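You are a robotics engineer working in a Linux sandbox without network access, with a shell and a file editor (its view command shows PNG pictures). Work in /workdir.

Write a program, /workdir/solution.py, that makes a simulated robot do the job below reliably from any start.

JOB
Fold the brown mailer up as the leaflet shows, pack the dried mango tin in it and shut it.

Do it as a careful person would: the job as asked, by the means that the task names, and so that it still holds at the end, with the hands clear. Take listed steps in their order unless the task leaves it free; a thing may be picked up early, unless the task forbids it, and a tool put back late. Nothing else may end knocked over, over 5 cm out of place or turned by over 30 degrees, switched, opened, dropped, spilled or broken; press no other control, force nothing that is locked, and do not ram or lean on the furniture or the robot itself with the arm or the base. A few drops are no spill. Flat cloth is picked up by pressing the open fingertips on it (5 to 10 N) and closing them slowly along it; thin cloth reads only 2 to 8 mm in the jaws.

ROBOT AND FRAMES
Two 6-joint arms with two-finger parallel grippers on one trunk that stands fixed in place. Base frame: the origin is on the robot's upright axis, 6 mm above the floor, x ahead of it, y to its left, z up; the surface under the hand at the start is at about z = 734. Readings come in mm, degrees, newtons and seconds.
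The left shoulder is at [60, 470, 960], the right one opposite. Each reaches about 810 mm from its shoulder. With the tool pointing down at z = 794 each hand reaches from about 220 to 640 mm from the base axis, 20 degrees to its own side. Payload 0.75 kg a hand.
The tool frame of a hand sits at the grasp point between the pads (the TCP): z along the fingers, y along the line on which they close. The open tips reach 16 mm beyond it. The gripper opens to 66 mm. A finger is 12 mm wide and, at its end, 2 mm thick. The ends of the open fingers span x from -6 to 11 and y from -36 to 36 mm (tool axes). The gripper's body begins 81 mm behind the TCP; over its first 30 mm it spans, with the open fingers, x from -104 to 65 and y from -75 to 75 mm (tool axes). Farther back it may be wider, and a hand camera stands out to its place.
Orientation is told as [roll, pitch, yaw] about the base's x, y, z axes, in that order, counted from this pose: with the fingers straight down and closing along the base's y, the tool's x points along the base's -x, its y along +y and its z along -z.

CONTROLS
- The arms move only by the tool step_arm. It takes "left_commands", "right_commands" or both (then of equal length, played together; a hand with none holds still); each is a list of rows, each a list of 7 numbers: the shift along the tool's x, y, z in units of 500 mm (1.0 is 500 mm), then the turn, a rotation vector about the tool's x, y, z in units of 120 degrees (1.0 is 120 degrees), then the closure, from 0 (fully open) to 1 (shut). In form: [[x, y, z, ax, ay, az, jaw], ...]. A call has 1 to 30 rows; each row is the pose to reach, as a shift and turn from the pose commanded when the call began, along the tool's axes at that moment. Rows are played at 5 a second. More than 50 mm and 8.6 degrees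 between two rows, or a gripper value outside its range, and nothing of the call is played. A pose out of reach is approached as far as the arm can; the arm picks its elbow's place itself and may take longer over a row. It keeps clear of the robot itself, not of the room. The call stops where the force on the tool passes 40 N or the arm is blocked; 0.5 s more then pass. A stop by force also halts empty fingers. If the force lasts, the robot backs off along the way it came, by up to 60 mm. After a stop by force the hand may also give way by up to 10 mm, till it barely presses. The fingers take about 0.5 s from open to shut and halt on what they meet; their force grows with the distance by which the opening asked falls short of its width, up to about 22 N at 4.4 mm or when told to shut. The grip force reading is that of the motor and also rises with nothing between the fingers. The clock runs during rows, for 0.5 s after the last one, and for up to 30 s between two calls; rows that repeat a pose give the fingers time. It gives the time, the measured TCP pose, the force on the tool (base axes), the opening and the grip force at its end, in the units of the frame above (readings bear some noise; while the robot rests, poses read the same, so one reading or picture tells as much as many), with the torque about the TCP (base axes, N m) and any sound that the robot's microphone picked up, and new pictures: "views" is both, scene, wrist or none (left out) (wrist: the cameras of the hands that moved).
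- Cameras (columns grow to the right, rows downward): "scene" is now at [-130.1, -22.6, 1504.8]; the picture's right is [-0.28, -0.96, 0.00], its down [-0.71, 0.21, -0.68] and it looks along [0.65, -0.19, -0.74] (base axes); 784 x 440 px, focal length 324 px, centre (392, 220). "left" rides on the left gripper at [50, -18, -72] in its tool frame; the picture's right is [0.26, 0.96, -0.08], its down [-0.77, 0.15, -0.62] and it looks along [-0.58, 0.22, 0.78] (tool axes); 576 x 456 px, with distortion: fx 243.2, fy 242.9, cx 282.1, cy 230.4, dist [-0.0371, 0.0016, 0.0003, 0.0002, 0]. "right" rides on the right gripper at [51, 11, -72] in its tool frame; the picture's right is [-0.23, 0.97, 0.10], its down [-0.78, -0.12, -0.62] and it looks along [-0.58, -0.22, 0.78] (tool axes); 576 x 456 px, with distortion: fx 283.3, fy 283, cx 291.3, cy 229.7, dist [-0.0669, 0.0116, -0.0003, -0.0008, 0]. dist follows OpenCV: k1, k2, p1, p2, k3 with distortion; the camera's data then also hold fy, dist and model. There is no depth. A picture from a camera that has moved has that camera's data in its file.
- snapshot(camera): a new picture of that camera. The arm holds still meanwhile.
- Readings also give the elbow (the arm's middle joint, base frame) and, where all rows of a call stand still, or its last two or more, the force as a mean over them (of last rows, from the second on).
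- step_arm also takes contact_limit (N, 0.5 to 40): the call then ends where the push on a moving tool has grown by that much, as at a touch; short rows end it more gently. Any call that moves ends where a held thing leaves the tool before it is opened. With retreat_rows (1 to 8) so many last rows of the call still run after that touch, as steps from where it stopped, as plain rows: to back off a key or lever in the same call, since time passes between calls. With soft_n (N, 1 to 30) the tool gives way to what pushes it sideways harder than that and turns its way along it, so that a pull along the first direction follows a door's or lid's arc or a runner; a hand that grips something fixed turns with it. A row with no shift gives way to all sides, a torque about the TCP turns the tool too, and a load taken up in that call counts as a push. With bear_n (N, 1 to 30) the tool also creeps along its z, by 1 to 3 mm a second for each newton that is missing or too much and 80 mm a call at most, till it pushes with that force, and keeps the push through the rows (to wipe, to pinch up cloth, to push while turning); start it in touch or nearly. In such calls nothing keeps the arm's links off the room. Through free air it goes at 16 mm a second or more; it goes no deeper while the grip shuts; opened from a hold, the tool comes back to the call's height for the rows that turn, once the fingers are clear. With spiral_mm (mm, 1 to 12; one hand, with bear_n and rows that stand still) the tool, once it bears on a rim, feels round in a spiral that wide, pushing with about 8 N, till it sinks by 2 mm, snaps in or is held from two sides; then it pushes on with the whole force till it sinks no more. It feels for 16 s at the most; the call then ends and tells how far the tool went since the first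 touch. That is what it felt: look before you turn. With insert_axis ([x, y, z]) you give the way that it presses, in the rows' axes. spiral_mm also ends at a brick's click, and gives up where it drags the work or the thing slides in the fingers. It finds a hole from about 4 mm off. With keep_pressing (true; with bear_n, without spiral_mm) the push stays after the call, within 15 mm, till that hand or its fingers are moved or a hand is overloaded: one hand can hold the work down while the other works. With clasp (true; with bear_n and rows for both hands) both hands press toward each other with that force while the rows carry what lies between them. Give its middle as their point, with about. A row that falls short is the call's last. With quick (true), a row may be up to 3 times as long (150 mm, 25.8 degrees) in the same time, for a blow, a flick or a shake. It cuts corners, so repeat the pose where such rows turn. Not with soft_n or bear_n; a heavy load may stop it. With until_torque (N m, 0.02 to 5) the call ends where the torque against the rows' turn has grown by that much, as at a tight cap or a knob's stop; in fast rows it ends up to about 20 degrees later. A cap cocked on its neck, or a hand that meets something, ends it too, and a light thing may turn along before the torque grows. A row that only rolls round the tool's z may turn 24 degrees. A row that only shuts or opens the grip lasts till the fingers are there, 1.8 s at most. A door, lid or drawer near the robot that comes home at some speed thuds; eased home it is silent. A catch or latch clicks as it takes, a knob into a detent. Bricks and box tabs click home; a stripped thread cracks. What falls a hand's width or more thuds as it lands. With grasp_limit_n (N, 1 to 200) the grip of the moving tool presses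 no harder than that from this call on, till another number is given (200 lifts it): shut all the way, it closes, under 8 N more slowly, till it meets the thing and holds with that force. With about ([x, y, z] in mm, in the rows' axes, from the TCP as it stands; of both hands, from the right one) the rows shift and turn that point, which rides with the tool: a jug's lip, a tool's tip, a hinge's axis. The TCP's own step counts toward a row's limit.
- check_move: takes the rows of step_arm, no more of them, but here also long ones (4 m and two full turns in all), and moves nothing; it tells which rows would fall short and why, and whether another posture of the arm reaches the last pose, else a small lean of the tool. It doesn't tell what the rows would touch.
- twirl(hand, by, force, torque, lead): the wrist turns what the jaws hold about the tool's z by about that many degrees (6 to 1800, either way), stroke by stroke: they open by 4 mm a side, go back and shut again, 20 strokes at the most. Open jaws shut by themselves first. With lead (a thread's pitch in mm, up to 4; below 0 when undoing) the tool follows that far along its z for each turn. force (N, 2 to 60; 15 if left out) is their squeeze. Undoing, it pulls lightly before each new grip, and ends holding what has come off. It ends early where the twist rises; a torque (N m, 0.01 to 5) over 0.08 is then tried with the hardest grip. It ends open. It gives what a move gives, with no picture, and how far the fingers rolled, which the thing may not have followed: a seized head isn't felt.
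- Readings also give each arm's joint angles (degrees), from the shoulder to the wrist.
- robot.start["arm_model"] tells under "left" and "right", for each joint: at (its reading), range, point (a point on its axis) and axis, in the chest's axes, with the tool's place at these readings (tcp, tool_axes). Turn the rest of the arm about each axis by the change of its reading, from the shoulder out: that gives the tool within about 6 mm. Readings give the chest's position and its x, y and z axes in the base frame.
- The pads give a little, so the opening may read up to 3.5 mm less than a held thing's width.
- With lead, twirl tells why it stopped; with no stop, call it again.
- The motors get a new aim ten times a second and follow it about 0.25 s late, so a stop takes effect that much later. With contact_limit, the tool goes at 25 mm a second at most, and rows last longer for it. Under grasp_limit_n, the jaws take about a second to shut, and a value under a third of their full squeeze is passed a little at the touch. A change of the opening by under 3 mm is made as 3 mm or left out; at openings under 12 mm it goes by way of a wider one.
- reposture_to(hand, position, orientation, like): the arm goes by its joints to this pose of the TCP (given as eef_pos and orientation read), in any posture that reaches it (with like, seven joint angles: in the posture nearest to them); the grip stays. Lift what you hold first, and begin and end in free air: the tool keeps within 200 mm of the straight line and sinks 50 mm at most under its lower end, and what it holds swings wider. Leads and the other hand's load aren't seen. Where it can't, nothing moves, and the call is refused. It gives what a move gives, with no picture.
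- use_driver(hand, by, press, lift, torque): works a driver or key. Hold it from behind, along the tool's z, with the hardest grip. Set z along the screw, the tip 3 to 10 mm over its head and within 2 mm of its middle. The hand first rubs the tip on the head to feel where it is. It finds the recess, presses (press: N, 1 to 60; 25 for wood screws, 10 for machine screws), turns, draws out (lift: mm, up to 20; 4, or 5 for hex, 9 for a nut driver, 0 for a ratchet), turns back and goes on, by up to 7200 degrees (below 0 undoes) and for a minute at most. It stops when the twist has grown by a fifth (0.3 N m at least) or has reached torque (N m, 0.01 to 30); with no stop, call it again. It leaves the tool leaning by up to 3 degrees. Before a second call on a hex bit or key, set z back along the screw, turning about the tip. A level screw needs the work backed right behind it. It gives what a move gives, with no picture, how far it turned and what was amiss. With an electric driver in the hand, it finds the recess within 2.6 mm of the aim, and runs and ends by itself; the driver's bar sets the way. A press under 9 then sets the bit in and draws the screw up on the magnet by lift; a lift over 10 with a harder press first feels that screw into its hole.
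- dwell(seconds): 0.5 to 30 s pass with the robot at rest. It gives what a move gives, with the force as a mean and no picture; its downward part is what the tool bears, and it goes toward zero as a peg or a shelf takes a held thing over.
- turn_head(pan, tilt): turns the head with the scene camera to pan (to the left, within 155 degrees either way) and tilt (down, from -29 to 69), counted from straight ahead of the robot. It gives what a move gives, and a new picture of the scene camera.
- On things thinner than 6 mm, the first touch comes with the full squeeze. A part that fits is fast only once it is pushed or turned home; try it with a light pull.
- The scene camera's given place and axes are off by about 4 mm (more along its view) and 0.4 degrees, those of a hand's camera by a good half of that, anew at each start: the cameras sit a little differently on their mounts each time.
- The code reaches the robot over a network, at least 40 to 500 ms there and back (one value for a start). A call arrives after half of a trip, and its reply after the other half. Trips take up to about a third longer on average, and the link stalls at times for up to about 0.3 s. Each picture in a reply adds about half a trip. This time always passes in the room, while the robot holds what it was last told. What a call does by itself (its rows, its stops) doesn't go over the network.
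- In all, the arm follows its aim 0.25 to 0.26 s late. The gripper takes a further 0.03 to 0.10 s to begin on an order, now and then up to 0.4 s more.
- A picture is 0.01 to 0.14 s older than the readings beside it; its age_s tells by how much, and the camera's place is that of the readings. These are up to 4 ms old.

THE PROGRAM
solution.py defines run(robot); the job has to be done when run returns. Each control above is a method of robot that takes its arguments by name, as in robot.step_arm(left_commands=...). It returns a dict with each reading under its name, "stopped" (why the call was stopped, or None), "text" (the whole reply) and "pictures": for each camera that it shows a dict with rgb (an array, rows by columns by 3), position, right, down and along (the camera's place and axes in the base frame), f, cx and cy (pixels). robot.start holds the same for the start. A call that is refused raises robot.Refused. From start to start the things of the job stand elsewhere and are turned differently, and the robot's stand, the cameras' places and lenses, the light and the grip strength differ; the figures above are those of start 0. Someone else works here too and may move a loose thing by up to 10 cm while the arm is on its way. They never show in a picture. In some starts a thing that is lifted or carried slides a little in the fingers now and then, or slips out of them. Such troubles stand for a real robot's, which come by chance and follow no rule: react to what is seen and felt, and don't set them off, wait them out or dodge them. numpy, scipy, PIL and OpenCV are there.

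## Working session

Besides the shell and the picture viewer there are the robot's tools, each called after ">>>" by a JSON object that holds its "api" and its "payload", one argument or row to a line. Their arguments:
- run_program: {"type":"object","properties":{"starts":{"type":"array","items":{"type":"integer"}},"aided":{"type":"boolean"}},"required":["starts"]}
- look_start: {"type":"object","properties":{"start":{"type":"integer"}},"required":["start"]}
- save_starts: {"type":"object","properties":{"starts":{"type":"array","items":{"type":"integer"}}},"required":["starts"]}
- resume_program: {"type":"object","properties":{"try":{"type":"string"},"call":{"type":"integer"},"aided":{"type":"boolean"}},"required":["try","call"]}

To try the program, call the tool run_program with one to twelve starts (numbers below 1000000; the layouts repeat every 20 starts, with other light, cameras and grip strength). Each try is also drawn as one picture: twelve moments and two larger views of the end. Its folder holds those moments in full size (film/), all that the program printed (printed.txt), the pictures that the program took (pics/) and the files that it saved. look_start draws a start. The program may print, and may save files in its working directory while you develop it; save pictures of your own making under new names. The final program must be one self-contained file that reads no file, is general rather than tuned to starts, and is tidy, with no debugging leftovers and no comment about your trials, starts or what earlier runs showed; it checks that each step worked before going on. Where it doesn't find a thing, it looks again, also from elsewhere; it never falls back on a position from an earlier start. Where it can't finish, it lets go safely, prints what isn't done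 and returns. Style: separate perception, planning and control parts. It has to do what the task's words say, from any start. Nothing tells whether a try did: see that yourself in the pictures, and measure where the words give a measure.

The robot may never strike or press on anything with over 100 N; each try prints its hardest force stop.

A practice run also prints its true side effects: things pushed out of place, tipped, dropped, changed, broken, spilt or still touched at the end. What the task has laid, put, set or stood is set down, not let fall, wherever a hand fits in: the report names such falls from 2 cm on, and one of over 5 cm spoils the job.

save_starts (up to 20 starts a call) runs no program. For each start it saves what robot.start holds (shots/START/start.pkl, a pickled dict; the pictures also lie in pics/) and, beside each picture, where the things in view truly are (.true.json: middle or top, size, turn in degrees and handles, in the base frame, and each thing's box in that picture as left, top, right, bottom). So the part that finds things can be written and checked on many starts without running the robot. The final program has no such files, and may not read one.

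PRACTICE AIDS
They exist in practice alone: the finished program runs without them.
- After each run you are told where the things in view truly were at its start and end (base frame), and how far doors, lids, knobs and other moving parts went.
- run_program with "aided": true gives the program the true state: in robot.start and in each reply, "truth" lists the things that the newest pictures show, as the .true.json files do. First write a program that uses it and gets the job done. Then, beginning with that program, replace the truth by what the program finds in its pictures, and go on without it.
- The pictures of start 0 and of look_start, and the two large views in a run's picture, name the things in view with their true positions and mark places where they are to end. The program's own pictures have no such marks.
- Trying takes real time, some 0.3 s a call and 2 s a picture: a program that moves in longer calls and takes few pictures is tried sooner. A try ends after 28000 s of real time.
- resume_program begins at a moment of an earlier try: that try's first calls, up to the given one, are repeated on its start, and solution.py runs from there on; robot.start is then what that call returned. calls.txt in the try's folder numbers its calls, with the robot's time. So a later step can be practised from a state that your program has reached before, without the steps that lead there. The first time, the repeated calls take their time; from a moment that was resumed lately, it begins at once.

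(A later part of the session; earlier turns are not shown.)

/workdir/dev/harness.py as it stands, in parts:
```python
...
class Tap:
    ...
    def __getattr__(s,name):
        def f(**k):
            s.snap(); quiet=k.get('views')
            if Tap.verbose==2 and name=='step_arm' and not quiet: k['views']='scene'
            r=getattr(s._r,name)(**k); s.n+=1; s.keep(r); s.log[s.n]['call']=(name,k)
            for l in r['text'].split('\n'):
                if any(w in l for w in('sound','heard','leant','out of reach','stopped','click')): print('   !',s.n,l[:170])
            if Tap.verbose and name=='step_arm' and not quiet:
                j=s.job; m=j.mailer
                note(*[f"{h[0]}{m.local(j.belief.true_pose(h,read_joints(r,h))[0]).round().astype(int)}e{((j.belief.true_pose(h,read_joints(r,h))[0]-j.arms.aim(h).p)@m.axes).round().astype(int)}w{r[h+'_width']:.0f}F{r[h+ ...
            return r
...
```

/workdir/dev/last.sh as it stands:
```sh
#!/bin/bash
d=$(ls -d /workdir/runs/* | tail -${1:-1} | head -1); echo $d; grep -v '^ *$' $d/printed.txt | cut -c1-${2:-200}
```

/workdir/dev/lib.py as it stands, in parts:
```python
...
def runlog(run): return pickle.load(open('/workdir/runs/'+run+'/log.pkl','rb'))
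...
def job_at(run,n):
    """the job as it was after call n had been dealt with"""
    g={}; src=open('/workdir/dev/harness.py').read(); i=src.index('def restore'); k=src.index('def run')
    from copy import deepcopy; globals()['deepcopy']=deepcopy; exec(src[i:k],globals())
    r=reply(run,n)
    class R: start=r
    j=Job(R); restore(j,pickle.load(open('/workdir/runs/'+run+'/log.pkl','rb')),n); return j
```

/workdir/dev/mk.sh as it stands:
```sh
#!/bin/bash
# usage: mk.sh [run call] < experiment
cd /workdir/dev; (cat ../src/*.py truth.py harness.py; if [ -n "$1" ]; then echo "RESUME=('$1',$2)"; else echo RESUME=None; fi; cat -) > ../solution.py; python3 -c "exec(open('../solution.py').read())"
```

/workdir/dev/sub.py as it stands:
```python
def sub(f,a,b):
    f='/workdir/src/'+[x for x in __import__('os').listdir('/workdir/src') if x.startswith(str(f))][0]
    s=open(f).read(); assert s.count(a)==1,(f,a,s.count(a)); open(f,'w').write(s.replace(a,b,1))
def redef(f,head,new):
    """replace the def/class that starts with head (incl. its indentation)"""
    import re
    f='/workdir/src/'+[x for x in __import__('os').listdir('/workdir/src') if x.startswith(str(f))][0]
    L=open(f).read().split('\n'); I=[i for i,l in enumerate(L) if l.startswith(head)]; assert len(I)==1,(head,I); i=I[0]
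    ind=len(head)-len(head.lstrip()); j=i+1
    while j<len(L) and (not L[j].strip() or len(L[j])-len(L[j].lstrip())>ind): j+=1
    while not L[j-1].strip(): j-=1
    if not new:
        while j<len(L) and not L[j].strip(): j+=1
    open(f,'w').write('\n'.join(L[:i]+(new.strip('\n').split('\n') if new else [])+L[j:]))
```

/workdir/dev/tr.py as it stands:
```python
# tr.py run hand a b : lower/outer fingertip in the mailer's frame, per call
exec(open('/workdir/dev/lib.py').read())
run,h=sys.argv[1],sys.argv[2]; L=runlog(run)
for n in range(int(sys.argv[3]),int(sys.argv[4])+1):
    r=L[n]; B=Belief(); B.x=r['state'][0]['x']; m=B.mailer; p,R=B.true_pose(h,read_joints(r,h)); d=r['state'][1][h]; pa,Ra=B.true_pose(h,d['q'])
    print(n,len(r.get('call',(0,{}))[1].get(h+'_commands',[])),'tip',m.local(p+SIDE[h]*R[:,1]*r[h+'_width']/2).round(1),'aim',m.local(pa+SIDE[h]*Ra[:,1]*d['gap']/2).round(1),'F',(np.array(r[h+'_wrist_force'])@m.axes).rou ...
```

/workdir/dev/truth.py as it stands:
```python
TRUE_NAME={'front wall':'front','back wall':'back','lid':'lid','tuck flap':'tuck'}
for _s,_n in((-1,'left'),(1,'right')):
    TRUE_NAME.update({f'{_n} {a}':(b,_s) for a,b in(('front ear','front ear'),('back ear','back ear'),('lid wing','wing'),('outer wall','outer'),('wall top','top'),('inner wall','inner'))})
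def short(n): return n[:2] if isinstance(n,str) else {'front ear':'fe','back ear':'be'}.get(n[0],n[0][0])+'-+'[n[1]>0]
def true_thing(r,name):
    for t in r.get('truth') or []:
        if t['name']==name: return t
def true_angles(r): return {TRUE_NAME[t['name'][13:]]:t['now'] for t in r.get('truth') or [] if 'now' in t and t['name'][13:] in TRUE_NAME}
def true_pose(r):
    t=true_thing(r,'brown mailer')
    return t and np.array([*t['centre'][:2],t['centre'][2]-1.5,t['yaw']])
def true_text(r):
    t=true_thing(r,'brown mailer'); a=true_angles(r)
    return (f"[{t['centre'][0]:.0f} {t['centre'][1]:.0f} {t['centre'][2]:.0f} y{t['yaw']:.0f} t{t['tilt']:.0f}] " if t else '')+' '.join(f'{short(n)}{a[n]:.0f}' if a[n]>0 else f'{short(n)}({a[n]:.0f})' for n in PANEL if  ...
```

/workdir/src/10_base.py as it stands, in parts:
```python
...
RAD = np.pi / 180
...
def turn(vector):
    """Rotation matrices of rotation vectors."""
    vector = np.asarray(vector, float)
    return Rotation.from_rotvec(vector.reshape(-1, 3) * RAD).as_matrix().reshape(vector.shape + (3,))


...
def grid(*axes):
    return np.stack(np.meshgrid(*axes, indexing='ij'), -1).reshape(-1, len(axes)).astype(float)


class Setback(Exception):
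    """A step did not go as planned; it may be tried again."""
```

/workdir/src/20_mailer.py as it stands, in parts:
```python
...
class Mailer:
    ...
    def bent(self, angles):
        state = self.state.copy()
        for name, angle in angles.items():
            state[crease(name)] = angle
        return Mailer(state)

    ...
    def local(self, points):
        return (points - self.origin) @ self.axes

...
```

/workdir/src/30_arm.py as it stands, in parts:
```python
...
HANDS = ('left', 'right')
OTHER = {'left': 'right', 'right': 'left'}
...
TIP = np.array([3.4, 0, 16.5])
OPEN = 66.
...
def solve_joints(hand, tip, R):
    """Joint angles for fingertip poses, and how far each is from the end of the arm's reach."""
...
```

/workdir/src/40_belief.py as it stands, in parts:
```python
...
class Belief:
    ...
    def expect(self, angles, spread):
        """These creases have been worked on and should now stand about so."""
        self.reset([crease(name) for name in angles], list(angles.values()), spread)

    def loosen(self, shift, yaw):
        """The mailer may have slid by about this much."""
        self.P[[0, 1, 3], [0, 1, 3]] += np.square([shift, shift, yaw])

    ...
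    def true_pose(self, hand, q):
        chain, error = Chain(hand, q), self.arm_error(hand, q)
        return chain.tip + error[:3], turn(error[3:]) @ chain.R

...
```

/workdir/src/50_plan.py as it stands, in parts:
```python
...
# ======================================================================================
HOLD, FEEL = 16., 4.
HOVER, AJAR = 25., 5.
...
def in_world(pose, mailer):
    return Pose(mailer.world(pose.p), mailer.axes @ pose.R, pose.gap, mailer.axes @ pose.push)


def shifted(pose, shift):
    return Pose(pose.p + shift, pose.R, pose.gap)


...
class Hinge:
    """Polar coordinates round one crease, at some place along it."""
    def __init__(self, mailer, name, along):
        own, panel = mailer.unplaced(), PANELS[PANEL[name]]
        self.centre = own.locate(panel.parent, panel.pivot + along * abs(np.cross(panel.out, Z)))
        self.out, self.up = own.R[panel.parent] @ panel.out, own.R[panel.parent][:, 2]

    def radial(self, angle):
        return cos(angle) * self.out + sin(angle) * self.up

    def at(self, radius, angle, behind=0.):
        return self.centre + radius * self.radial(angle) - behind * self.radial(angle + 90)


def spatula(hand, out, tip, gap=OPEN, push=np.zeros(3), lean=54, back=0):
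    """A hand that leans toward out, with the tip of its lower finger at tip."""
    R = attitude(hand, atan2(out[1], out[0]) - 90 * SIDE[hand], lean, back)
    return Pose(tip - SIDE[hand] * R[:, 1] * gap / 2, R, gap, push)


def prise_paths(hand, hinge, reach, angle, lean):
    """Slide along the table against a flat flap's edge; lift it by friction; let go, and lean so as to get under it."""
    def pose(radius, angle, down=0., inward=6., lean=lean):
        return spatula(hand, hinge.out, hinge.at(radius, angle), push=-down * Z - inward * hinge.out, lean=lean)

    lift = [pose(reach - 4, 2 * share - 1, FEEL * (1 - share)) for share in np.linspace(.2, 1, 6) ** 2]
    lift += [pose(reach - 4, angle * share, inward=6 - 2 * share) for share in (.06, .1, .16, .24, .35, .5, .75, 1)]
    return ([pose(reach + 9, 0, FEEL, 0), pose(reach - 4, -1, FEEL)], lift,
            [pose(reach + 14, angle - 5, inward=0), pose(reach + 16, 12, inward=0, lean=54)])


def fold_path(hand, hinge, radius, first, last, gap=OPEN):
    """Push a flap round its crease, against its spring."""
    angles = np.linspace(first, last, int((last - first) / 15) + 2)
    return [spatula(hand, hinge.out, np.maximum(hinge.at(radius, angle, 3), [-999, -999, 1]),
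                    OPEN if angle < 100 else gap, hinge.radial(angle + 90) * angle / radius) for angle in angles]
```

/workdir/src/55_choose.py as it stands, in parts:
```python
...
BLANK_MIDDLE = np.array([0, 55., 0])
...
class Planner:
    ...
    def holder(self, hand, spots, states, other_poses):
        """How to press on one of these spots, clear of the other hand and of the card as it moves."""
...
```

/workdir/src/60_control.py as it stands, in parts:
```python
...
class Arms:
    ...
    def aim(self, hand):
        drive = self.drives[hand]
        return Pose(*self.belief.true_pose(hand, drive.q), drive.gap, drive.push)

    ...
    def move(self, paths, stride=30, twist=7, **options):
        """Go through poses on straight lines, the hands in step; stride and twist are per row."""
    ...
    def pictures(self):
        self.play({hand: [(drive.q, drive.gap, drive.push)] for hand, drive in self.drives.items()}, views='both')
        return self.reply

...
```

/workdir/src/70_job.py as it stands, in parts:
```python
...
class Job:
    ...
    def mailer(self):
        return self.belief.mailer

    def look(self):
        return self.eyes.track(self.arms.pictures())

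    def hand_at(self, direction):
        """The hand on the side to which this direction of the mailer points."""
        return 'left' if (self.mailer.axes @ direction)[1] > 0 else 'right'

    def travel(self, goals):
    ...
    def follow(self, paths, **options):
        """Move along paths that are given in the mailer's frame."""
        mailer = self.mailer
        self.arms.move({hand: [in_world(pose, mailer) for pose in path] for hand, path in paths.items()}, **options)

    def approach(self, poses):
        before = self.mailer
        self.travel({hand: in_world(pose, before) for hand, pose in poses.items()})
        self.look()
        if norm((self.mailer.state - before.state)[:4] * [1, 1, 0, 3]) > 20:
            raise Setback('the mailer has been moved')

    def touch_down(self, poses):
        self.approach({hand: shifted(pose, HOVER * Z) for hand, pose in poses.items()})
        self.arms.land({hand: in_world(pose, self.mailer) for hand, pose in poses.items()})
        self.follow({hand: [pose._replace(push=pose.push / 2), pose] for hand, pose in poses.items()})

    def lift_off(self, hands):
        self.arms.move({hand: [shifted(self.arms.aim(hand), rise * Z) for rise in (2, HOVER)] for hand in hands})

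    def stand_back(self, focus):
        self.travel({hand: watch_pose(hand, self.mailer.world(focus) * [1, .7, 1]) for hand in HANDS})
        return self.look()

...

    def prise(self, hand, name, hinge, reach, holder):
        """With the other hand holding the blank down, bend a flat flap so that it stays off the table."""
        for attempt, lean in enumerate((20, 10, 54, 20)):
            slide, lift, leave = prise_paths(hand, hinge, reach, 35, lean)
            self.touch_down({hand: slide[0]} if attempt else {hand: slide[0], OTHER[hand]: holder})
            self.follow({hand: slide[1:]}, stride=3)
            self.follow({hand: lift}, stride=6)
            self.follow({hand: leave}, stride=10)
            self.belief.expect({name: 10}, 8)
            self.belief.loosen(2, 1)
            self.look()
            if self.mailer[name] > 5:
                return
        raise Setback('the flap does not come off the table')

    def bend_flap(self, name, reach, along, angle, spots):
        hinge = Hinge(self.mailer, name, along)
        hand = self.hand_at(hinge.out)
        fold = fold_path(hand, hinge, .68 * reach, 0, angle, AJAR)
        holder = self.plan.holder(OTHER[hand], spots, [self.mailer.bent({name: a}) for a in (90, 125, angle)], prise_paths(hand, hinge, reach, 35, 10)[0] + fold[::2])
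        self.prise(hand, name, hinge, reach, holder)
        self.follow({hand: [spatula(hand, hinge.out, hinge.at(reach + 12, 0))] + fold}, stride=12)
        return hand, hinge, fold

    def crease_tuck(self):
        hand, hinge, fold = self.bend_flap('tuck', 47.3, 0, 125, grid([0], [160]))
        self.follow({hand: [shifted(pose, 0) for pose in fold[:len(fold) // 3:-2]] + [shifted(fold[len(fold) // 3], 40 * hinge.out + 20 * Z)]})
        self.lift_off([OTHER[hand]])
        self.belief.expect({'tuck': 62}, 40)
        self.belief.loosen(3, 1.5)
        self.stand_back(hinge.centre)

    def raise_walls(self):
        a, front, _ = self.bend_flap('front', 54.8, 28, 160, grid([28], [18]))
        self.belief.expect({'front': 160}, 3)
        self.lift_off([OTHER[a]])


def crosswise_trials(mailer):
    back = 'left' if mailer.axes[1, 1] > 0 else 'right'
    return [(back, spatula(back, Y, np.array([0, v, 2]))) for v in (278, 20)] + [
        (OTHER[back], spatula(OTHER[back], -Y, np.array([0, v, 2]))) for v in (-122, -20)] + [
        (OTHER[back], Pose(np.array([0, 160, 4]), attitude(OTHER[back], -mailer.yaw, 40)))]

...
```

```bash
cd /workdir; python3 - <<'E'
exec(open('/workdir/dev/sub.py').read())
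sub(50,'HOLD, FEEL = 16., 4.','HOLD, FEEL = 18., 4.')
redef(50,'def prise_paths','''
def prise_paths(hand, hinge, reach, angle, lean, force):
    """Slide along the table against a flat flap's edge; lift it by friction; let go, and lean so as to get under it."""
    def pose(radius, angle, inward=0., upward=0., lean=lean):
        return spatula(hand, hinge.out, hinge.at(radius, angle), lean=lean,
                       push=upward * hinge.radial(angle + 90) - inward * hinge.radial(angle))

    lift = [pose(reach - 4, 2 * share - 1, 6 + (force - 6) * share, FEEL * (share - 1))
            for share in np.linspace(.2, 1, 6) ** 2]
    lift += [pose(reach - 3.5, a, force, min(a / 3, 3.5)) for a in angle * np.linspace(.3, 1, 8) ** 2]
    return ([pose(reach + 9, 0, 0, -FEEL), pose(reach - 4, -1, 6, -FEEL)], lift,
            [pose(reach + 14, angle - 5), pose(reach + 16, 12, lean=54)])


def braced(holder, path, share=.5):
    """The holding hand pushes back against a share of what the working hand pushes along the table."""
    return [holder._replace(push=holder.push - share * pose.push * [1, 1, 0]) for pose in path]
''')
redef(70,'    def prise','''
    def prise(self, hand, name, hinge, reach, holder):
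        """With the other hand holding the blank down, bend a flat flap so that it stays off the table."""
        for attempt, (lean, force) in enumerate(((20, 10), (10, 13), (54, 12), (15, 15))):
            slide, lift, leave = prise_paths(hand, hinge, reach, 32, lean, force)
            self.touch_down({hand: slide[0]} if attempt else {hand: slide[0], OTHER[hand]: holder})
            for path, stride in ((slide[1:], 3), (lift, 6), (leave, 10)):
                self.follow({hand: path, OTHER[hand]: braced(holder, path)}, stride=stride)
            self.belief.expect({name: 10}, 8)
            self.belief.loosen(2, 1)
            self.look()
            if self.mailer[name] > 5:
                return
        raise Setback('the flap does not come off the table')
''')
sub(70,'prise_paths(hand, hinge, reach, 35, 10)[0]','prise_paths(hand, hinge, reach, 35, 10, 0)[0]')
s=open('dev/harness.py').read()
s=s.replace("F{r[h+'_wrist_force'][2]:.0f}","F{(np.array(r[h+'_wrist_force'])@m.axes).round().astype(int)}")
open('dev/harness.py','w').write(s)
E
cat > dev/e_back.py <<'E'
def main(j):
    j.crease_tuck(); Tap.verbose=1; j.raise_walls(); Tap.verbose=2
    self=j
    front, back = Hinge(self.mailer, 'front', 28), Hinge(self.mailer, 'back', 0)
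    a, b = self.hand_at(front.out), self.hand_at(back.out)
    first = [spatula(b, back.out, back.at(r, angle)) for r, angle in ((215, 7), (182, 9), (178, 20), (174, 35), (170, 50), (215, 35), (215, 5))]
    self.travel({b: in_world(shifted(first[0], 20 * Z), self.mailer)})
    for pose in first:
        self.follow({b: [pose]}, stride=15)
    for r, angle, gap in ((150, 3, OPEN), (148, 15, OPEN), (145, 30, AJAR), (140, 50, AJAR), (130, 70, AJAR), (110, 85, AJAR), (75, 90, AJAR), (42, 85, AJAR)):
        self.follow({b: [spatula(b, back.out, back.at(r, angle), gap)]}, stride=15)
    fold = fold_path(b, back, 42, 100, 160, gap=AJAR)
    for pose in fold:
        self.follow({b: [pose]}, stride=12)
    self.arms.pictures()
    self.follow({b: [spatula(b, back.out, back.at(38, 110, 3), AJAR), spatula(b, back.out, back.at(60, 35), AJAR), spatula(b, back.out, back.at(130, 20), AJAR)]})
    self.follow({a: [spatula(a, front.out, front.at(38, 110, 3), AJAR), spatula(a, front.out, front.at(70, 45), AJAR)]})
    self.belief.expect({'front': 88, 'back': 88, 'lid': -20}, 15)
    self.belief.expect({'tuck': 60}, 10)
    self.belief.loosen(3, 1.5)
    self.stand_back(0 * X)
E
dev/mk.sh 036_start0 21 < dev/e_back.py
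```

```text
(no output)
```

>>> {"api": "resume_program", "payload": {
  "try": "036_start0",
  "call": 21,
  "aided": true
}}

```text
start 0: the program ran to its end; ended at 109 s after 25 calls; force stops 1, the hardest at 44 N; side effects: mailer lid is still touched; picture: runs/039_start0/film.png
truly, at the start (base frame, mm): brown mailer middle [366.0, 130.0, 735.0], turned 48.0 degrees; dried mango tin middle [428.0, -286.0, 751.0], turned -156.0 degrees; brown mailer inside top [363.0, 133.0, 737.0], turned 48.0 degrees; brown mailer right outer wall middle [444.0, 217.0, 735.0], turned to -0.0 degrees (shut 90.0, open 0.0); brown mailer right wall top middle [464.0, 240.0, 735.0], turned to 0.0 degrees (shut 90.0, open 0.0); brown mailer right back ear middle [380.0, 268.0, 735.0], turned to 0.0 degrees (shut 90.0, open 0.0); brown mailer right inner wall middle [484.0, 261.0, 735.0], turned to 0.0 degrees (shut 90.0, open 0.0); brown mailer right front ear middle [501.0, 159.0, 735.0], turned to -0.0 degrees (shut 90.0, open 0.0); brown mailer back wall middle [304.0, 185.0, 735.0], turned to -0.0 degrees (shut 90.0, open 0.0); brown mailer front wall middle [427.0, 75.0, 735.0], turned to 0.0 degrees (shut 90.0, open 0.0); brown mailer right lid wing middle [308.0, 314.0, 735.0], turned to 0.0 degrees (shut 90.0, open 0.0); brown mailer lid middle [243.0, 240.0, 735.0], turned to -0.0 degrees (shut 90.0, open 0.0); brown mailer left front ear middle [351.0, -8.0, 735.0], turned to -0.0 degrees (shut 90.0, open 0.0); brown mailer left outer wall middle [287.0, 42.0, 735.0], turned to -0.0 degrees (shut 90.0, open 0.0); brown mailer left back ear middle [230.0, 101.0, 735.0], turned to 0.0 degrees (shut 90.0, open 0.0); brown mailer left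 inner wall middle [247.0, -2.0, 735.0], turned to 0.0 degrees (shut 90.0, open 0.0)
truly, at the end (base frame, mm): brown mailer middle [396.0, -49.0, 735.0], turned 14.0 degrees; dried mango tin middle [504.0, -368.0, 751.0], turned -156.0 degrees; brown mailer inside top [395.0, -45.0, 737.0], turned 14.0 degrees; brown mailer lid middle [355.0, 110.0, 735.0], turned to 0.0 degrees (shut 90.0, open 0.0); brown mailer tuck flap middle [336.0, 185.0, 740.0], turned to 12.8 degrees (shut 90.0, open 0.0); brown mailer back wall middle [376.0, 32.0, 735.0], turned to -0.0 degrees (shut 90.0, open 0.0); brown mailer left lid wing middle [259.0, 87.0, 735.0], turned to 0.2 degrees (shut 90.0, open 0.0); brown mailer right lid wing middle [451.0, 136.0, 735.0], turned to 0.1 degrees (shut 90.0, open 0.0); brown mailer left back ear middle [267.0, 2.0, 735.0], turned to 0.2 degrees (shut 90.0, open 0.0); brown mailer right back ear middle [485.0, 58.0, 735.0], turned to 0.1 degrees (shut 90.0, open 0.0); brown mailer left outer wall middle [283.0, -78.0, 735.0], turned to 0.1 degrees (shut 90.0, open 0.0); brown mailer right outer wall middle [510.0, -20.0, 735.0], turned to 0.0 degrees (shut 90.0, open 0.0); brown mailer left wall top middle [254.0, -86.0, 735.0], turned to -0.0 degrees (shut 90.0, open 0.0); brown mailer right wall top middle [539.0, -12.0, 735.0], turned to -0.0 degrees (shut 90.0, open 0.0); brown mailer left inner wall middle [225.0, -93.0, 735.0], turned to -0.0 degrees (shut 90.0, open 0.0); brown mailer right inner wall middle [567.0, -5.0, 735.0], turned to -0.0 degrees (shut 90.0, open 0.0)
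truly, parts that move: brown mailer right outer wall turns from 90 (shut) to 0 (open) degrees: -0 at the start, -0 to -0 on the way, 0 at the end; brown mailer right wall top turns from 90 (shut) to 0 (open) degrees: 0 at the start, 0 to 0 on the way, -0 at the end; brown mailer right back ear turns from 90 (shut) to 0 (open) degrees: 0 at the start, 0 to 0.1 on the way, 0.1 at the end; brown mailer right inner wall turns from 90 (shut) to 0 (open) degrees: 0 at the start, 0 to 0 on the way, -0 at the end; brown mailer right front ear turns from 90 (shut) to 0 (open) degrees: -0 at the start, -0 to -0 on the way, 0 at the end; brown mailer back wall turns from 90 (shut) to 0 (open) degrees: -0 at the start, -0 to -0 on the way, -0 at the end; brown mailer front wall turns from 90 (shut) to 0 (open) degrees: 0 at the start, 0 to 0 on the way, -0 at the end; brown mailer right lid wing turns from 90 (shut) to 0 (open) degrees: 0 at the start, 0 to 0.1 on the way, 0.1 at the end
```

```bash
cd /workdir; dev/last.sh
```

```text
/workdir/runs/039_start0
#23 59s look q0.92 [394 -44 736 y13]  | [401 -40 735 y14 t0] 
#29 72s look q0.93 [391 -46 737 y13]  | [398 -42 735 y13 t0] 
#31 78s look q0.93 [391 -46 737 y13]  | [398 -42 735 y13 t0] 
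#37 91s look q0.92 [391 -52 736 y13] tu4 | [397 -48 735 y13 t0] tu4
#39 94s look q0.91 [390 -52 736 y13] tu4 | [397 -48 735 y13 t0] tu4
#45 106s look q0.93 [389 -53 736 y14] tu12 | [396 -49 735 y14 t0] tu13
   ! 46 stopped in row 7 (left hand): the force on the tool passed its limit at 44 N (the readings are from after the stop); the commanded pose is now the measured one
  File "solution.py", line 1557, in main
    j.crease_tuck(); Tap.verbose=1; j.raise_walls(); Tap.verbose=2
  File "solution.py", line 1454, in crease_tuck
    hand, hinge, fold = self.bend_flap('tuck', 47.3, 0, 125, grid([0], [160]))
  File "solution.py", line 1450, in bend_flap
    self.follow({hand: [spatula(hand, hinge.out, hinge.at(reach + 12, 0))] + fold}, stride=12)
  File "solution.py", line 1341, in follow
    self.arms.move({hand: [in_world(pose, mailer) for pose in path] for hand, path in paths.items()}, **options)
  File "solution.py", line 1238, in move
    self.play(steps, **options)
  File "solution.py", line 1307, in play
    raise Setback(f'the move was {reason or "out of reach"}')
<run_path>.Setback: the move was stopped in row 7 (left hand): the force on the tool passed its limit at 44 N (the readings are from after the stop); the commanded pose is now the measured one
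```

```bash
cd /workdir; python3 dev/tr.py 039_start0 left 24 46 | sed 's/  */ /g' | grep -v '^[0-9]* 1 tip';  python3 - <<'E'
exec(open('/workdir/dev/lib.py').read())
L=runlog('039_start0'); c=np.array(L[46]['call'][1]['left_commands']); d=L[45]['state'][1]['left']; p,R=d['sent']
B=Belief(); B.x=L[45]['state'][0]['x']; m=B.mailer
for row in c[:12]:
    P=p+R@row[:3]*500; RR=turn(R@row[3:6]*120)@R; q,_=solve_joints('left',P+RR@TIP,RR); t,T=B.true_pose('left',q); print(m.local(t+T[:,1]*33))
E
```

```text
24 4 tip [ 1.7 274.4 1.6] aim [ -0. 275.2 -1.7] F [-4. 6. 10.] q5 18 [401 -39 735 y13 t0] 
25 6 tip [ -0.6 276.8 1.1] aim [ 0. 275.3 2. ] F [-1. 2. 8.] q5 18 [401 -39 735 y13 t0] 
26 5 tip [ -0.1 265.1 1.3] aim [ 0. 262.3 1.2] F [-5. 15. 12.] q5 18 [400 -40 735 y13 t0] 
27 14 tip [ -6.8 242.6 30.2] aim [ 0. 256.1 25.2] F [-1. 1. -5.] q5 21 [398 -42 735 y13 t0] 
28 8 tip [ 0.4 279.3 16.7] aim [ 0. 280.9 15.1] F [ 1. -1. 2.] q5 47 [398 -42 735 y13 t0] 
30 14 tip [ 1.9 273.3 28.3] aim [ 0. 275.3 27. ] F [ 2. -1. 3.] q5 30 [398 -42 735 y13 t0] 
32 4 tip [ 0.4 274.4 1.2] aim [ -0.1 275.1 -1.3] F [-2. 3. 8.] q5 26 [398 -42 735 y13 t0] 
33 2 tip [ -0.1 275. 1.4] aim [ 0. 275.3 2. ] F [ 3. -5. 10.] q5 26 [398 -42 735 y13 t0] 
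34 5 tip [ 0.9 263.7 1.8] aim [ 0. 262.3 1.2] F [-3. 13. 8.] q5 27 [397 -44 735 y13 t0] 
35 14 tip [-10.3 238.8 29.2] aim [ 0. 256.1 25.2] F [-1. 0. -4.] q5 30 [398 -48 735 y13 t0] tu4
36 11 tip [ 0.9 278.8 15.4] aim [ 0. 280.9 15.1] F [ 1. -2. 3.] q5 46 [397 -48 735 y13 t0] tu4
40 4 tip [ 1.8 274.3 2.5] aim [ -0. 275.3 -1.9] F [-7. 12. 18.] q5 48 [397 -48 735 y13 t0] tu4
41 2 tip [ 1.8 274.7 2.4] aim [ 0. 275.3 2. ] F [ 0. -1. 7.] q5 47 [397 -48 735 y13 t0] tu4
42 5 tip [ 5.4 263.9 2.6] aim [ 0. 262.3 1.2] F [-3. 15. 19.] q5 46 [396 -51 735 y13 t0] tu4
43 14 tip [ -6.6 247.7 24.3] aim [ 0. 256.1 25.1] F [ 3. 1. -13.] q5 44 [396 -49 735 y14 t0] tu35
44 6 tip [ 2.1 280.8 15.4] aim [ 0. 280.9 15.1] F [-0. -0. 2.] q5 46 [396 -49 735 y14 t0] tu13
46 17 tip [ 8.6 261.4 2.5] aim [ 8.6 261.6 2.2] F [ 1. -3. -1.] q5 46 [396 -49 735 y14 t0] tu13
[  0.48 282.99   4.69]
[ -3.8  281.58  -1.83]
[  0.14 270.26  -1.72]
[  0.14 261.22  -2.09]
[  0.14 252.17  -2.45]
[  0.38 250.74  12.57]
[  0.27 248.17  20.53]
[  3.55 240.11  30.01]
[  3.04 234.11  36.2 ]
[  2.4  226.98  40.79]
[  2.08 219.07  43.57]
[ -1.98 215.33  32.18]
```

```bash
cd /workdir; python3 - <<'E'
exec(open('/workdir/dev/sub.py').read())
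redef(50,'def prise_paths','''
def prise_paths(hand, hinge, reach, angle, lean, force):
    """Slide along the table against a flat flap's edge; lift it by friction; let go, and lean so as to get under it."""
    def pose(radius, rise, inward=0., upward=0., lean=lean):
        a = rise / reach / RAD
        return spatula(hand, hinge.out, hinge.at(radius, a), lean=lean,
                       push=upward * hinge.radial(a + 90) - inward * hinge.radial(a))

    arc = angle * RAD * reach
    lift = [pose(reach - 4, 2 * share - 1, force, FEEL * (share - 1)) for share in np.linspace(.2, 1, 6) ** 2]
    lift += [pose(reach - 4 - 2 * share, arc * share, force, hinge.torque / reach * min(5 * share, 1))
             for share in np.linspace(.15, 1, 9) ** 2]
    return ([pose(reach + 9, 0, 0, -FEEL), pose(reach - 4, -1, force, -FEEL)], lift,
            [pose(reach + 14, arc * .9), pose(reach + 16, 20, lean=54)])
''')
sub(50,'''own.R[panel.parent][:, 2]
''','''own.R[panel.parent][:, 2]
        self.torque = CREASE_TORQUE * np.ptp(panel.outline @ np.cross(panel.out, Z)[:2])
''')
sub(50,'HOLD, FEEL = 18., 4.','HOLD, FEEL, CREASE_TORQUE = 18., 4., 1.3')
redef(50,'def fold_path','''
def fold_path(hand, hinge, radius, first, last):
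    """Push a flap round its crease, against its spring."""
    return [spatula(hand, hinge.out, hinge.at(radius, angle, 2), OPEN if angle < 100 else AJAR,
                    hinge.radial(angle + 90) * hinge.torque / radius)
            for angle in np.linspace(first, last, int(abs(last - first) / 15) + 2)]
''')
redef(70,'    def prise','''
    def work(self, hand, path, holder, **options):
        self.follow({hand: path, OTHER[hand]: braced(holder, path)}, **options)

    def prise(self, name, reach, along, angle, spots):
        """With the other hand holding the blank down, bend a flat flap so that it stays off the table."""
        hinge = Hinge(self.mailer, name, along)
        hand = self.hand_at(hinge.out)
        for attempt, (lean, force) in enumerate(((15, 5), (10, 7), (54, 7), (20, 9))):
            slide, lift, leave = prise_paths(hand, hinge, reach, angle, lean, force)
            holder = self.plan.holder(OTHER[hand], spots, [self.mailer], slide + lift[-1:])
            self.touch_down({hand: slide[0]} if attempt else {hand: slide[0], OTHER[hand]: holder})
            for path, stride in ((slide[1:], 3), (lift, 10), (leave, 25)):
                self.work(hand, path, holder, stride=stride)
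            self.belief.expect({name: 10}, 8)
            self.belief.loosen(2, 1)
            self.look()
            if self.mailer[name] > 5:
                return
        raise Setback('the flap does not come off the table')

    def lift_lid(self):
        self.prise('back', 209.8, 0, 44, grid([0], [10]))
        self.lift_off(HANDS)
''')
redef(70,'    def bend_flap','')
redef(70,'    def crease_tuck','''
    def crease_tuck(self):
        flat = self.mailer.bent({'back': 0, 'lid': 0})
        hinge = Hinge(flat, 'tuck', 0)
        hand = self.hand_at(Y)
        fold = fold_path(hand, hinge, 33, 25, 125)
        holder = self.plan.holder(OTHER[hand], [(0, 165)], [flat.bent({'tuck': 125})], fold[::2])
        self.approach({hand: spatula(hand, Y, hinge.at(65, 15)), OTHER[hand]: shifted(holder, 50 * Z)})
        self.follow({hand: [spatula(hand, Y, hinge.at(radius, 0) + 7 * Z) for radius in (60, 32)]}, stride=12)
        self.follow({OTHER[hand]: [shifted(holder, 0), holder]}, stride=10)
        for pose in fold:
            self.work(hand, [pose], holder, stride=12)
        self.work(hand, [spatula(hand, Y, hinge.at(33, 80, 2)), spatula(hand, Y, hinge.at(70, 25))], holder)
        self.lift_off([OTHER[hand]], 50)
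        self.belief.expect({'tuck': 62}, 40)
        self.belief.expect({'back': 10, 'lid': 0}, 6)
        self.belief.loosen(3, 1.5)
        self.stand_back(BLANK_MIDDLE)
''')
sub(70,'''def lift_off(self, hands):
        self.arms.move({hand: [shifted(self.arms.aim(hand), rise * Z) for rise in (2, HOVER)]''','''def lift_off(self, hands, height=HOVER):
        self.arms.move({hand: [shifted(self.arms.aim(hand), rise * Z) for rise in (2, height)]''')
redef(70,'    def raise_walls','''
    def raise_front(self):
        hinge = Hinge(self.mailer, 'front', 28)
        hand = self.hand_at(-Y)
        fold = fold_path(hand, hinge, 38, 25, 160)
        holder = self.plan.holder(OTHER[hand], [(28, 18)], [self.mailer.bent({'front': a}) for a in (90, 125, 160)], fold[::2])
        lever = self.plan.holder(OTHER[hand], [(0, 130)], [self.mailer.bent({'back': 0, 'lid': 0})], fold[:1])
        self.approach({hand: spatula(hand, -Y, hinge.at(72, 15)), OTHER[hand]: shifted(lever, 40 * Z)})
        self.follow({OTHER[hand]: [lever._replace(push=-6 * Z)]}, stride=10)
        self.follow({hand: [spatula(hand, -Y, hinge.at(radius, 0) + 7 * Z) for radius in (68, 37)]}, stride=12)
        self.follow({OTHER[hand]: [shifted(lever, 35 * Z), shifted(holder, 30 * Z), shifted(holder, 0), holder]}, stride=15)
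        for pose in fold:
            self.work(hand, [pose], holder, stride=12)
        self.belief.expect({'front': 160}, 3)
        self.lift_off([OTHER[hand]])
''')
E
cat > dev/e_back.py <<'E'
def main(j):
    Tap.verbose=1; j.lift_lid(); j.crease_tuck(); j.raise_front(); Tap.verbose=2
    self=j
    front, back = Hinge(self.mailer, 'front', 28), Hinge(self.mailer, 'back', 14)
    a, b = self.hand_at(front.out), self.hand_at(back.out)
    self.travel({b: in_world(spatula(b,Y,back.at(215,7)), self.mailer)})
    for r, angle, gap in ((150, 3, AJAR), (145, 30, AJAR), (140, 50, AJAR), (130, 70, AJAR), (110, 90, AJAR), (75, 95, AJAR), (42, 90, AJAR)):
        self.follow({b: [spatula(b, back.out, back.at(r, angle), gap,back.radial(angle+90)*back.torque/r*(angle>10))]}, stride=15)
    fold = fold_path(b, back, 42, 100, 160)
    for pose in fold:
        self.follow({b: [pose]}, stride=12)
    self.arms.pictures()
    self.follow({b: [spatula(b, back.out, back.at(38, 110, 3), AJAR), spatula(b, back.out, back.at(60, 35), AJAR), spatula(b, back.out, back.at(130, 20), AJAR)]})
    self.follow({a: [spatula(a, front.out, front.at(38, 110, 3), AJAR), spatula(a, front.out, front.at(70, 45), AJAR)]})
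    self.belief.expect({'front': 88, 'back': 88, 'lid': -20}, 15)
    self.belief.expect({'tuck': 60}, 10)
    self.belief.loosen(3, 1.5)
    self.stand_back(0 * X)
E
dev/mk.sh 036_start0 21 < dev/e_back.py
```

```text
(no output)
```

>>> {"api": "resume_program", "payload": {
  "try": "036_start0",
  "call": 21,
  "aided": true
}}

```text
start 0: the program ran to its end; ended at 187 s after 69 calls; force stops 0; side effects: none; picture: runs/040_start0/film.png
truly, at the start (base frame, mm): brown mailer middle [366.0, 130.0, 735.0], turned 48.0 degrees; dried mango tin middle [428.0, -286.0, 751.0], turned -156.0 degrees; brown mailer inside top [363.0, 133.0, 737.0], turned 48.0 degrees; brown mailer right outer wall middle [444.0, 217.0, 735.0], turned to -0.0 degrees (shut 90.0, open 0.0); brown mailer right wall top middle [464.0, 240.0, 735.0], turned to 0.0 degrees (shut 90.0, open 0.0); brown mailer right back ear middle [380.0, 268.0, 735.0], turned to 0.0 degrees (shut 90.0, open 0.0); brown mailer right inner wall middle [484.0, 261.0, 735.0], turned to 0.0 degrees (shut 90.0, open 0.0); brown mailer right front ear middle [501.0, 159.0, 735.0], turned to -0.0 degrees (shut 90.0, open 0.0); brown mailer back wall middle [304.0, 185.0, 735.0], turned to -0.0 degrees (shut 90.0, open 0.0); brown mailer front wall middle [427.0, 75.0, 735.0], turned to 0.0 degrees (shut 90.0, open 0.0); brown mailer right lid wing middle [308.0, 314.0, 735.0], turned to 0.0 degrees (shut 90.0, open 0.0); brown mailer lid middle [243.0, 240.0, 735.0], turned to -0.0 degrees (shut 90.0, open 0.0); brown mailer left front ear middle [351.0, -8.0, 735.0], turned to -0.0 degrees (shut 90.0, open 0.0); brown mailer left outer wall middle [287.0, 42.0, 735.0], turned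 to -0.0 degrees (shut 90.0, open 0.0); brown mailer left back ear middle [230.0, 101.0, 735.0], turned to 0.0 degrees (shut 90.0, open 0.0); brown mailer left inner wall middle [247.0, -2.0, 735.0], turned to 0.0 degrees (shut 90.0, open 0.0)
truly, at the end (base frame, mm): brown mailer middle [413.0, -149.0, 735.0], turned 12.0 degrees; dried mango tin middle [504.0, -368.0, 751.0], turned -156.0 degrees; brown mailer inside top [412.0, -145.0, 737.0], turned 12.0 degrees; brown mailer tuck flap middle [372.0, 43.0, 831.0], turned to 65.0 degrees (shut 90.0, open 0.0); brown mailer left front ear middle [320.0, -252.0, 736.0], turned to 0.0 degrees (shut 90.0, open 0.0); brown mailer left outer wall middle [298.0, -173.0, 735.0], turned to 0.1 degrees (shut 90.0, open 0.0); brown mailer left wall top middle [269.0, -179.0, 735.0], turned to -0.0 degrees (shut 90.0, open 0.0); brown mailer left inner wall middle [240.0, -185.0, 735.0], turned to -0.0 degrees (shut 90.0, open 0.0); brown mailer front wall middle [430.0, -230.0, 736.0], turned to 1.1 degrees (shut 90.0, open 0.0); brown mailer left back ear middle [287.0, -93.0, 741.0], turned to 0.2 degrees (shut 90.0, open 0.0); brown mailer lid middle [381.0, 2.0, 778.0], turned to 19.4 degrees (shut 90.0, open 0.0); brown mailer left lid wing middle [284.0, -18.0, 779.0], turned to 0.2 degrees (shut 90.0, open 0.0); brown mailer back wall middle [396.0, -68.0, 742.0], turned to 13.9 degrees (shut 90.0, open 0.0); brown mailer right lid wing middle [477.0, 23.0, 779.0], turned to 0.1 degrees (shut 90.0, open 0.0); brown mailer right front ear middle [540.0, -205.0, 736.0], turned to 0.0 degrees (shut 90.0, open 0.0); brown mailer right outer wall middle [528.0, -124.0, 735.0], turned to 0.2 degrees (shut 90.0, open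 0.0)
truly, parts that move: brown mailer right outer wall turns from 90 (shut) to 0 (open) degrees: -0 at the start, -0.2 to 0.2 on the way, 0.2 at the end; brown mailer right wall top turns from 90 (shut) to 0 (open) degrees: 0 at the start, -0.2 to 0 on the way, -0.2 at the end; brown mailer right back ear turns from 90 (shut) to 0 (open) degrees: 0 at the start, 0 to 0.1 on the way, 0.1 at the end; brown mailer right inner wall turns from 90 (shut) to 0 (open) degrees: 0 at the start, -0.1 to 0 on the way, -0.1 at the end; brown mailer right front ear turns from 90 (shut) to 0 (open) degrees: -0 at the start, -0 to -0 on the way, 0 at the end; brown mailer back wall turns from 90 (shut) to 0 (open) degrees: -0 at the start, -0 to 45.6 on the way, 13.9 at the end; brown mailer front wall turns from 90 (shut) to 0 (open) degrees: 0 at the start, 0 to 3.9 on the way, 1.1 at the end; brown mailer right lid wing turns from 90 (shut) to 0 (open) degrees: 0 at the start, 0 to 0.1 on the way, 0.1 at the end
```

```bash
cd /workdir; dev/last.sh
```

```text
/workdir/runs/040_start0
#22 57s l[3 242 37]e[59 -15 -111]w66F[0 -1 2] r[-2 14 30]e[150 148 -120]w0F[-4 -2 2] | [401 -40 735 y14 t0] 
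#23 58s look q0.89 [394 -44 736 y13]  | [401 -40 735 y14 t0] 
#24 61s l[2 243 10]e[3 -1 -26]w66F[-5 8 12] r[1 14 4]e[1 4 -24]w0F[-6 -4 7] | [401 -39 735 y13 t0] 
#25 63s l[1 244 10]e[2 1 3]w66F[0 1 6] r[1 13 3]e[1 3 3]w0F[4 4 20] | [401 -40 735 y13 t0] 
#26 64s l[1 234 9]e[1 -10 -1]w66F[-4 12 9] r[1 12 4]e[1 2 0]w0F[3 0 12] | [401 -40 735 y13 t0] 
#27 71s l[-5 169 149]e[-5 -61 140]w66F[-4 6 0] r[0 12 4]e[0 2 0]w0F[0 -1 14] | [401 -42 735 y13 t0] li3
#28 73s l[2 260 48]e[2 89 -104]w66F[1 -1 3] r[0 12 3]e[0 2 -1]w0F[-2 -2 23] | [401 -42 735 y13 t0] li3
#29 74s look q0.92 [393 -46 736 y13] ba2 | [401 -42 735 y13 t0] li3
#30 78s l[0 242 33]e[1 -23 -17]w66F[1 -1 3] | [401 -42 735 y13 t0] li3
#31 79s look q0.91 [393 -46 736 y13] ba2 | [401 -42 735 y13 t0] li3
#32 82s l[-2 244 7]e[-2 1 -25]w66F[-6 8 15] | [401 -42 735 y13 t0] li3
#33 83s l[-3 244 7]e[-3 1 3]w65F[0 -1 7] | [401 -42 735 y13 t0] li3
#34 85s l[-1 230 7]e[-1 -13 0]w66F[-5 13 8] r[-1 12 4]e[-2 0 0]w0F[6 0 8] | [399 -43 735 y13 t0] li3
#35 91s l[-5 167 144]e[-5 -62 138]w66F[-3 8 -1] r[-2 10 4]e[-2 0 0]w0F[7 1 11] | [399 -46 735 y12 t0] ba26 li23 tu4
#36 94s l[1 259 51]e[1 89 -98]w66F[2 -1 2] r[-2 11 4]e[-2 1 0]w0F[-2 -2 19] | [399 -46 735 y12 t0] ba6 li5
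#37 94s look q0.74 [391 -49 736 y12] ba9 | [399 -46 735 y12 t0] ba6 li5
#38 97s l[3 263 77]e[3 -3 28]w66F[4 -2 -6] r[2 14 31]e[0 2 27]w0F[5 3 -6] | [399 -46 735 y12 t0] ba6 li5
#39 99s l[-1 261 46]e[-1 -4 -28]w66F[-3 2 3] r[-4 162 53]e[-6 149 24]w0F[-7 -5 2] | [399 -46 735 y12 t0] ba6 li5
#40 100s look q0.71 [391 -49 736 y12] ba9 | [399 -46 735 y12 t0] ba6 li5
#41 102s l[0 232 35]e[0 -30 -10]w66F[-3 3 3] | [399 -46 735 y12 t0] ba6 li5
#42 105s r[0 167 4]e[0 2 -50]w0F[1 2 20] | [399 -45 736 y12 t1] tu15
#43 106s l[1 230 42]e[1 -2 7]w66F[-2 5 -8] r[0 166 4]e[0 1 0]w0F[-2 -2 19] | [399 -45 736 y12 t1] tu29
#44 107s l[0 227 47]e[0 -4 7]w66F[-2 5 -11] r[0 166 3]e[0 1 -1]w0F[4 3 15] | [399 -45 736 y12 t1] tu39
#45 108s l[1 220 54]e[1 -6 7]w66F[0 6 -11] r[0 166 4]e[0 1 0]w0F[1 -1 13] | [399 -46 736 y12 t1] tu54
#46 110s l[0 213 58]e[0 -7 5]w66F[-1 5 -11] r[-1 166 3]e[-1 1 -1]w0F[1 -2 13] | [399 -46 736 y12 t1] tu67
#47 110s l[-1 207 60]e[-1 -7 2]w66F[0 6 -10] r[0 166 4]e[0 1 0]w0F[-1 -2 14] | [399 -46 736 y13 t1] tu80
#48 112s l[-1 200 61]e[-1 -6 0]w66F[-3 9 2] r[0 166 4]e[0 1 0]w0F[-1 -2 13] | [399 -46 736 y13 t1] tu91
#49 113s l[-5 201 41]e[-5 3 -20]w6F[-1 1 11] r[0 166 4]e[0 1 0]w0F[3 1 11] | [399 -46 736 y13 t1] tu116
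#50 114s l[-4 196 33]e[-4 -11 -2]w4F[-2 5 7] r[-1 166 3]e[-1 1 -1]w0F[5 3 14] | [399 -46 736 y13 t1] tu128
#51 116s l[3 260 62]e[3 60 30]w66F[3 -3 -6] r[-1 166 3]e[-1 1 -1]w0F[-4 -2 21] | [399 -46 736 y13 t1] tu65
#52 118s r[0 164 51]e[0 -1 47]w0F[7 7 -5] | [399 -46 735 y12 t0] ba5 li4 tu65
#53 122s l[-45 268 151]e[-45 5 93]w66F[-1 1 -4] r[-130 -122 153]e[-130 -287 99]w66F[6 4 -2] | [399 -46 735 y12 t0] ba5 li4 tu65
#54 123s look q0.84 [391 -49 736 y12] ba8 tu67 | [399 -46 735 y12 t0] ba5 li4 tu65
#55 127s l[3 132 43]e[48 -135 -108]w0F[-2 5 2] r[28 -105 46]e[159 16 -104]w66F[-6 0 2] | [399 -46 735 y12 t0] ba5 li4 tu65
#56 128s look q0.82 [392 -49 736 y12] ba8 tu67 | [399 -46 735 y12 t0] ba5 li4 tu65
#57 130s l[1 133 4]e[2 2 -41]w0F[-5 9 14] | [400 -47 736 y13 t1] tu65
#58 132s r[28 -73 35]e[2 36 -10]w66F[-5 -1 2] | [400 -48 736 y13 t1] tu65
#59 136s l[30 20 5]e[30 -110 1]w0F[-2 4 26] | [400 -48 735 y12 t0] ba5 li4
#60 138s l[30 20 5]e[2 2 1]w0F[-2 5 22] r[27 -60 52]e[-1 14 17]w66F[0 1 -4] | [400 -48 735 y12 t0] ba5 li4
#61 139s l[30 20 5]e[2 2 1]w0F[-4 12 21] r[24 -52 57]e[-4 20 15]w66F[0 0 -4] | [400 -48 735 y12 t0] ba5 li4
#62 140s l[30 20 5]e[2 2 1]w0F[-1 8 19] r[21 -43 62]e[-7 25 12]w66F[2 1 -4] | [400 -49 735 y12 t0] ba5 li4
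#63 141s l[30 20 4]e[2 2 0]w0F[0 5 13] r[18 -33 66]e[-10 30 9]w66F[0 1 -5] | [401 -49 735 y12 t0] ba5 li4
#64 142s l[30 20 4]e[2 2 0]w0F[-4 11 15] r[18 -24 69]e[-10 31 7]w66F[-1 1 -5] | [401 -49 735 y12 t0] ba5 li4
#65 143s l[30 20 4]e[2 2 0]w0F[-1 7 14] r[15 -15 68]e[-13 31 3]w66F[-6 -2 2] | [401 -49 735 y12 t0] ba5 li4
#66 144s l[30 20 4]e[2 2 0]w0F[1 1 12] r[15 -25 40]e[-13 12 -27]w6F[-6 -2 3] | [401 -49 735 y12 t0] ba5 li4
#67 146s l[30 19 5]e[2 1 1]w0F[2 -1 13] r[15 -19 35]e[-13 28 -5]w6F[-4 -1 3] | [401 -49 735 y12 t0] ba5 li4
#68 147s l[30 19 5]e[2 1 1]w0F[1 1 16] r[17 -14 29]e[-11 24 -8]w6F[-5 -2 3] | [401 -49 735 y12 t0] ba5 li4
#69 148s l[30 20 5]e[2 2 1]w0F[0 3 17] r[17 -13 20]e[-11 18 -12]w6F[-5 -3 3] | [401 -49 735 y12 t0] ba5 li4
#70 149s l[30 20 5]e[2 2 1]w0F[0 1 18] r[19 -13 12]e[-9 12 -15]w6F[-6 -2 3] | [401 -49 735 y12 t0] ba5 li4
#71 151s l[31 19 28]e[3 1 24]w0F[4 -8 -4] | [401 -49 735 y12 t0] ba5 li4
#72 157s l[16 252 53]e[-12 234 24]w66F[1 0 3] | [401 -49 735 y12 t0] ba5 li4 tu65
#73 159s l[16 206 11]e[2 -44 -43]w6F[-4 4 4] | [401 -56 735 y12 t0] ba5 li4 tu65
#74 161s l[15 180 79]e[1 -25 68]w5F[0 0 -5] | [400 -62 739 y11 t4] fr3 ba18 li12 tu65
#75 162s l[15 147 112]e[1 -34 36]w5F[1 1 -6] | [401 -69 739 y11 t4] fr4 ba28 li19 tu65
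#76 164s l[15 103 126]e[1 -42 16]w5F[-3 8 1] | [402 -82 739 y11 t3] fr3 ba41 li21 tu65
#77 166s l[15 56 112]e[1 -43 -13]w5F[-4 7 2] | [403 -117 737 y11 t2] fr2 ba46 li18 tu65
#78 168s l[14 48 78]e[0 -7 -36]w5F[-4 7 3] | [403 -120 736 y11 t1] ba43 li16 tu65
#79 169s l[11 49 49]e[-3 1 -29]w5F[1 1 2] | [404 -121 736 y11 t1] ba37 li14 tu65
#80 170s l[9 48 44]e[-5 -7 -1]w5F[-3 7 3] | [404 -121 736 y11 t1] ba37 li14 tu65
#81 172s l[9 41 40]e[-5 -9 -5]w5F[-3 7 4] | [404 -124 735 y11 t0] ba38 li15 tu68
#82 173s l[12 34 39]e[-2 -7 -5]w5F[-4 10 6] | [406 -127 735 y11 t0] ba36 li18 tu72
#83 174s l[16 28 32]e[1 -5 -7]w5F[-4 14 9] | [412 -135 735 y11 t0] ba29 li27 tu71
#84 175s l[17 24 22]e[3 -2 -12]w5F[-3 11 8] | [415 -143 736 y12 t0] ba17 li40 tu71
#85 176s l[17 21 12]e[3 1 -15]w6F[-4 10 8] | [418 -152 736 y12 t1] ba10 li43 tu74
#87 180s l[17 175 48]e[3 159 29]w6F[3 -5 -6] | [414 -148 737 y12 t2] ba12 li20 tu65
#88 182s r[30 -104 53]e[2 -84 35]w6F[7 2 -5] | [413 -149 735 y12 t0] ba14 li19 tu65
#89 186s l[-40 229 152]e[-55 52 104]w66F[0 0 -4] r[-126 -161 152]e[-154 -57 99]w66F[6 2 -2] | [413 -149 735 y12 t0] ba14 li19 tu65
#90 187s look q0.25 [407 -153 736 y12] fr57 ba79 li(-4) tu83 | [413 -149 735 y12 t0] ba14 li19 tu65
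```

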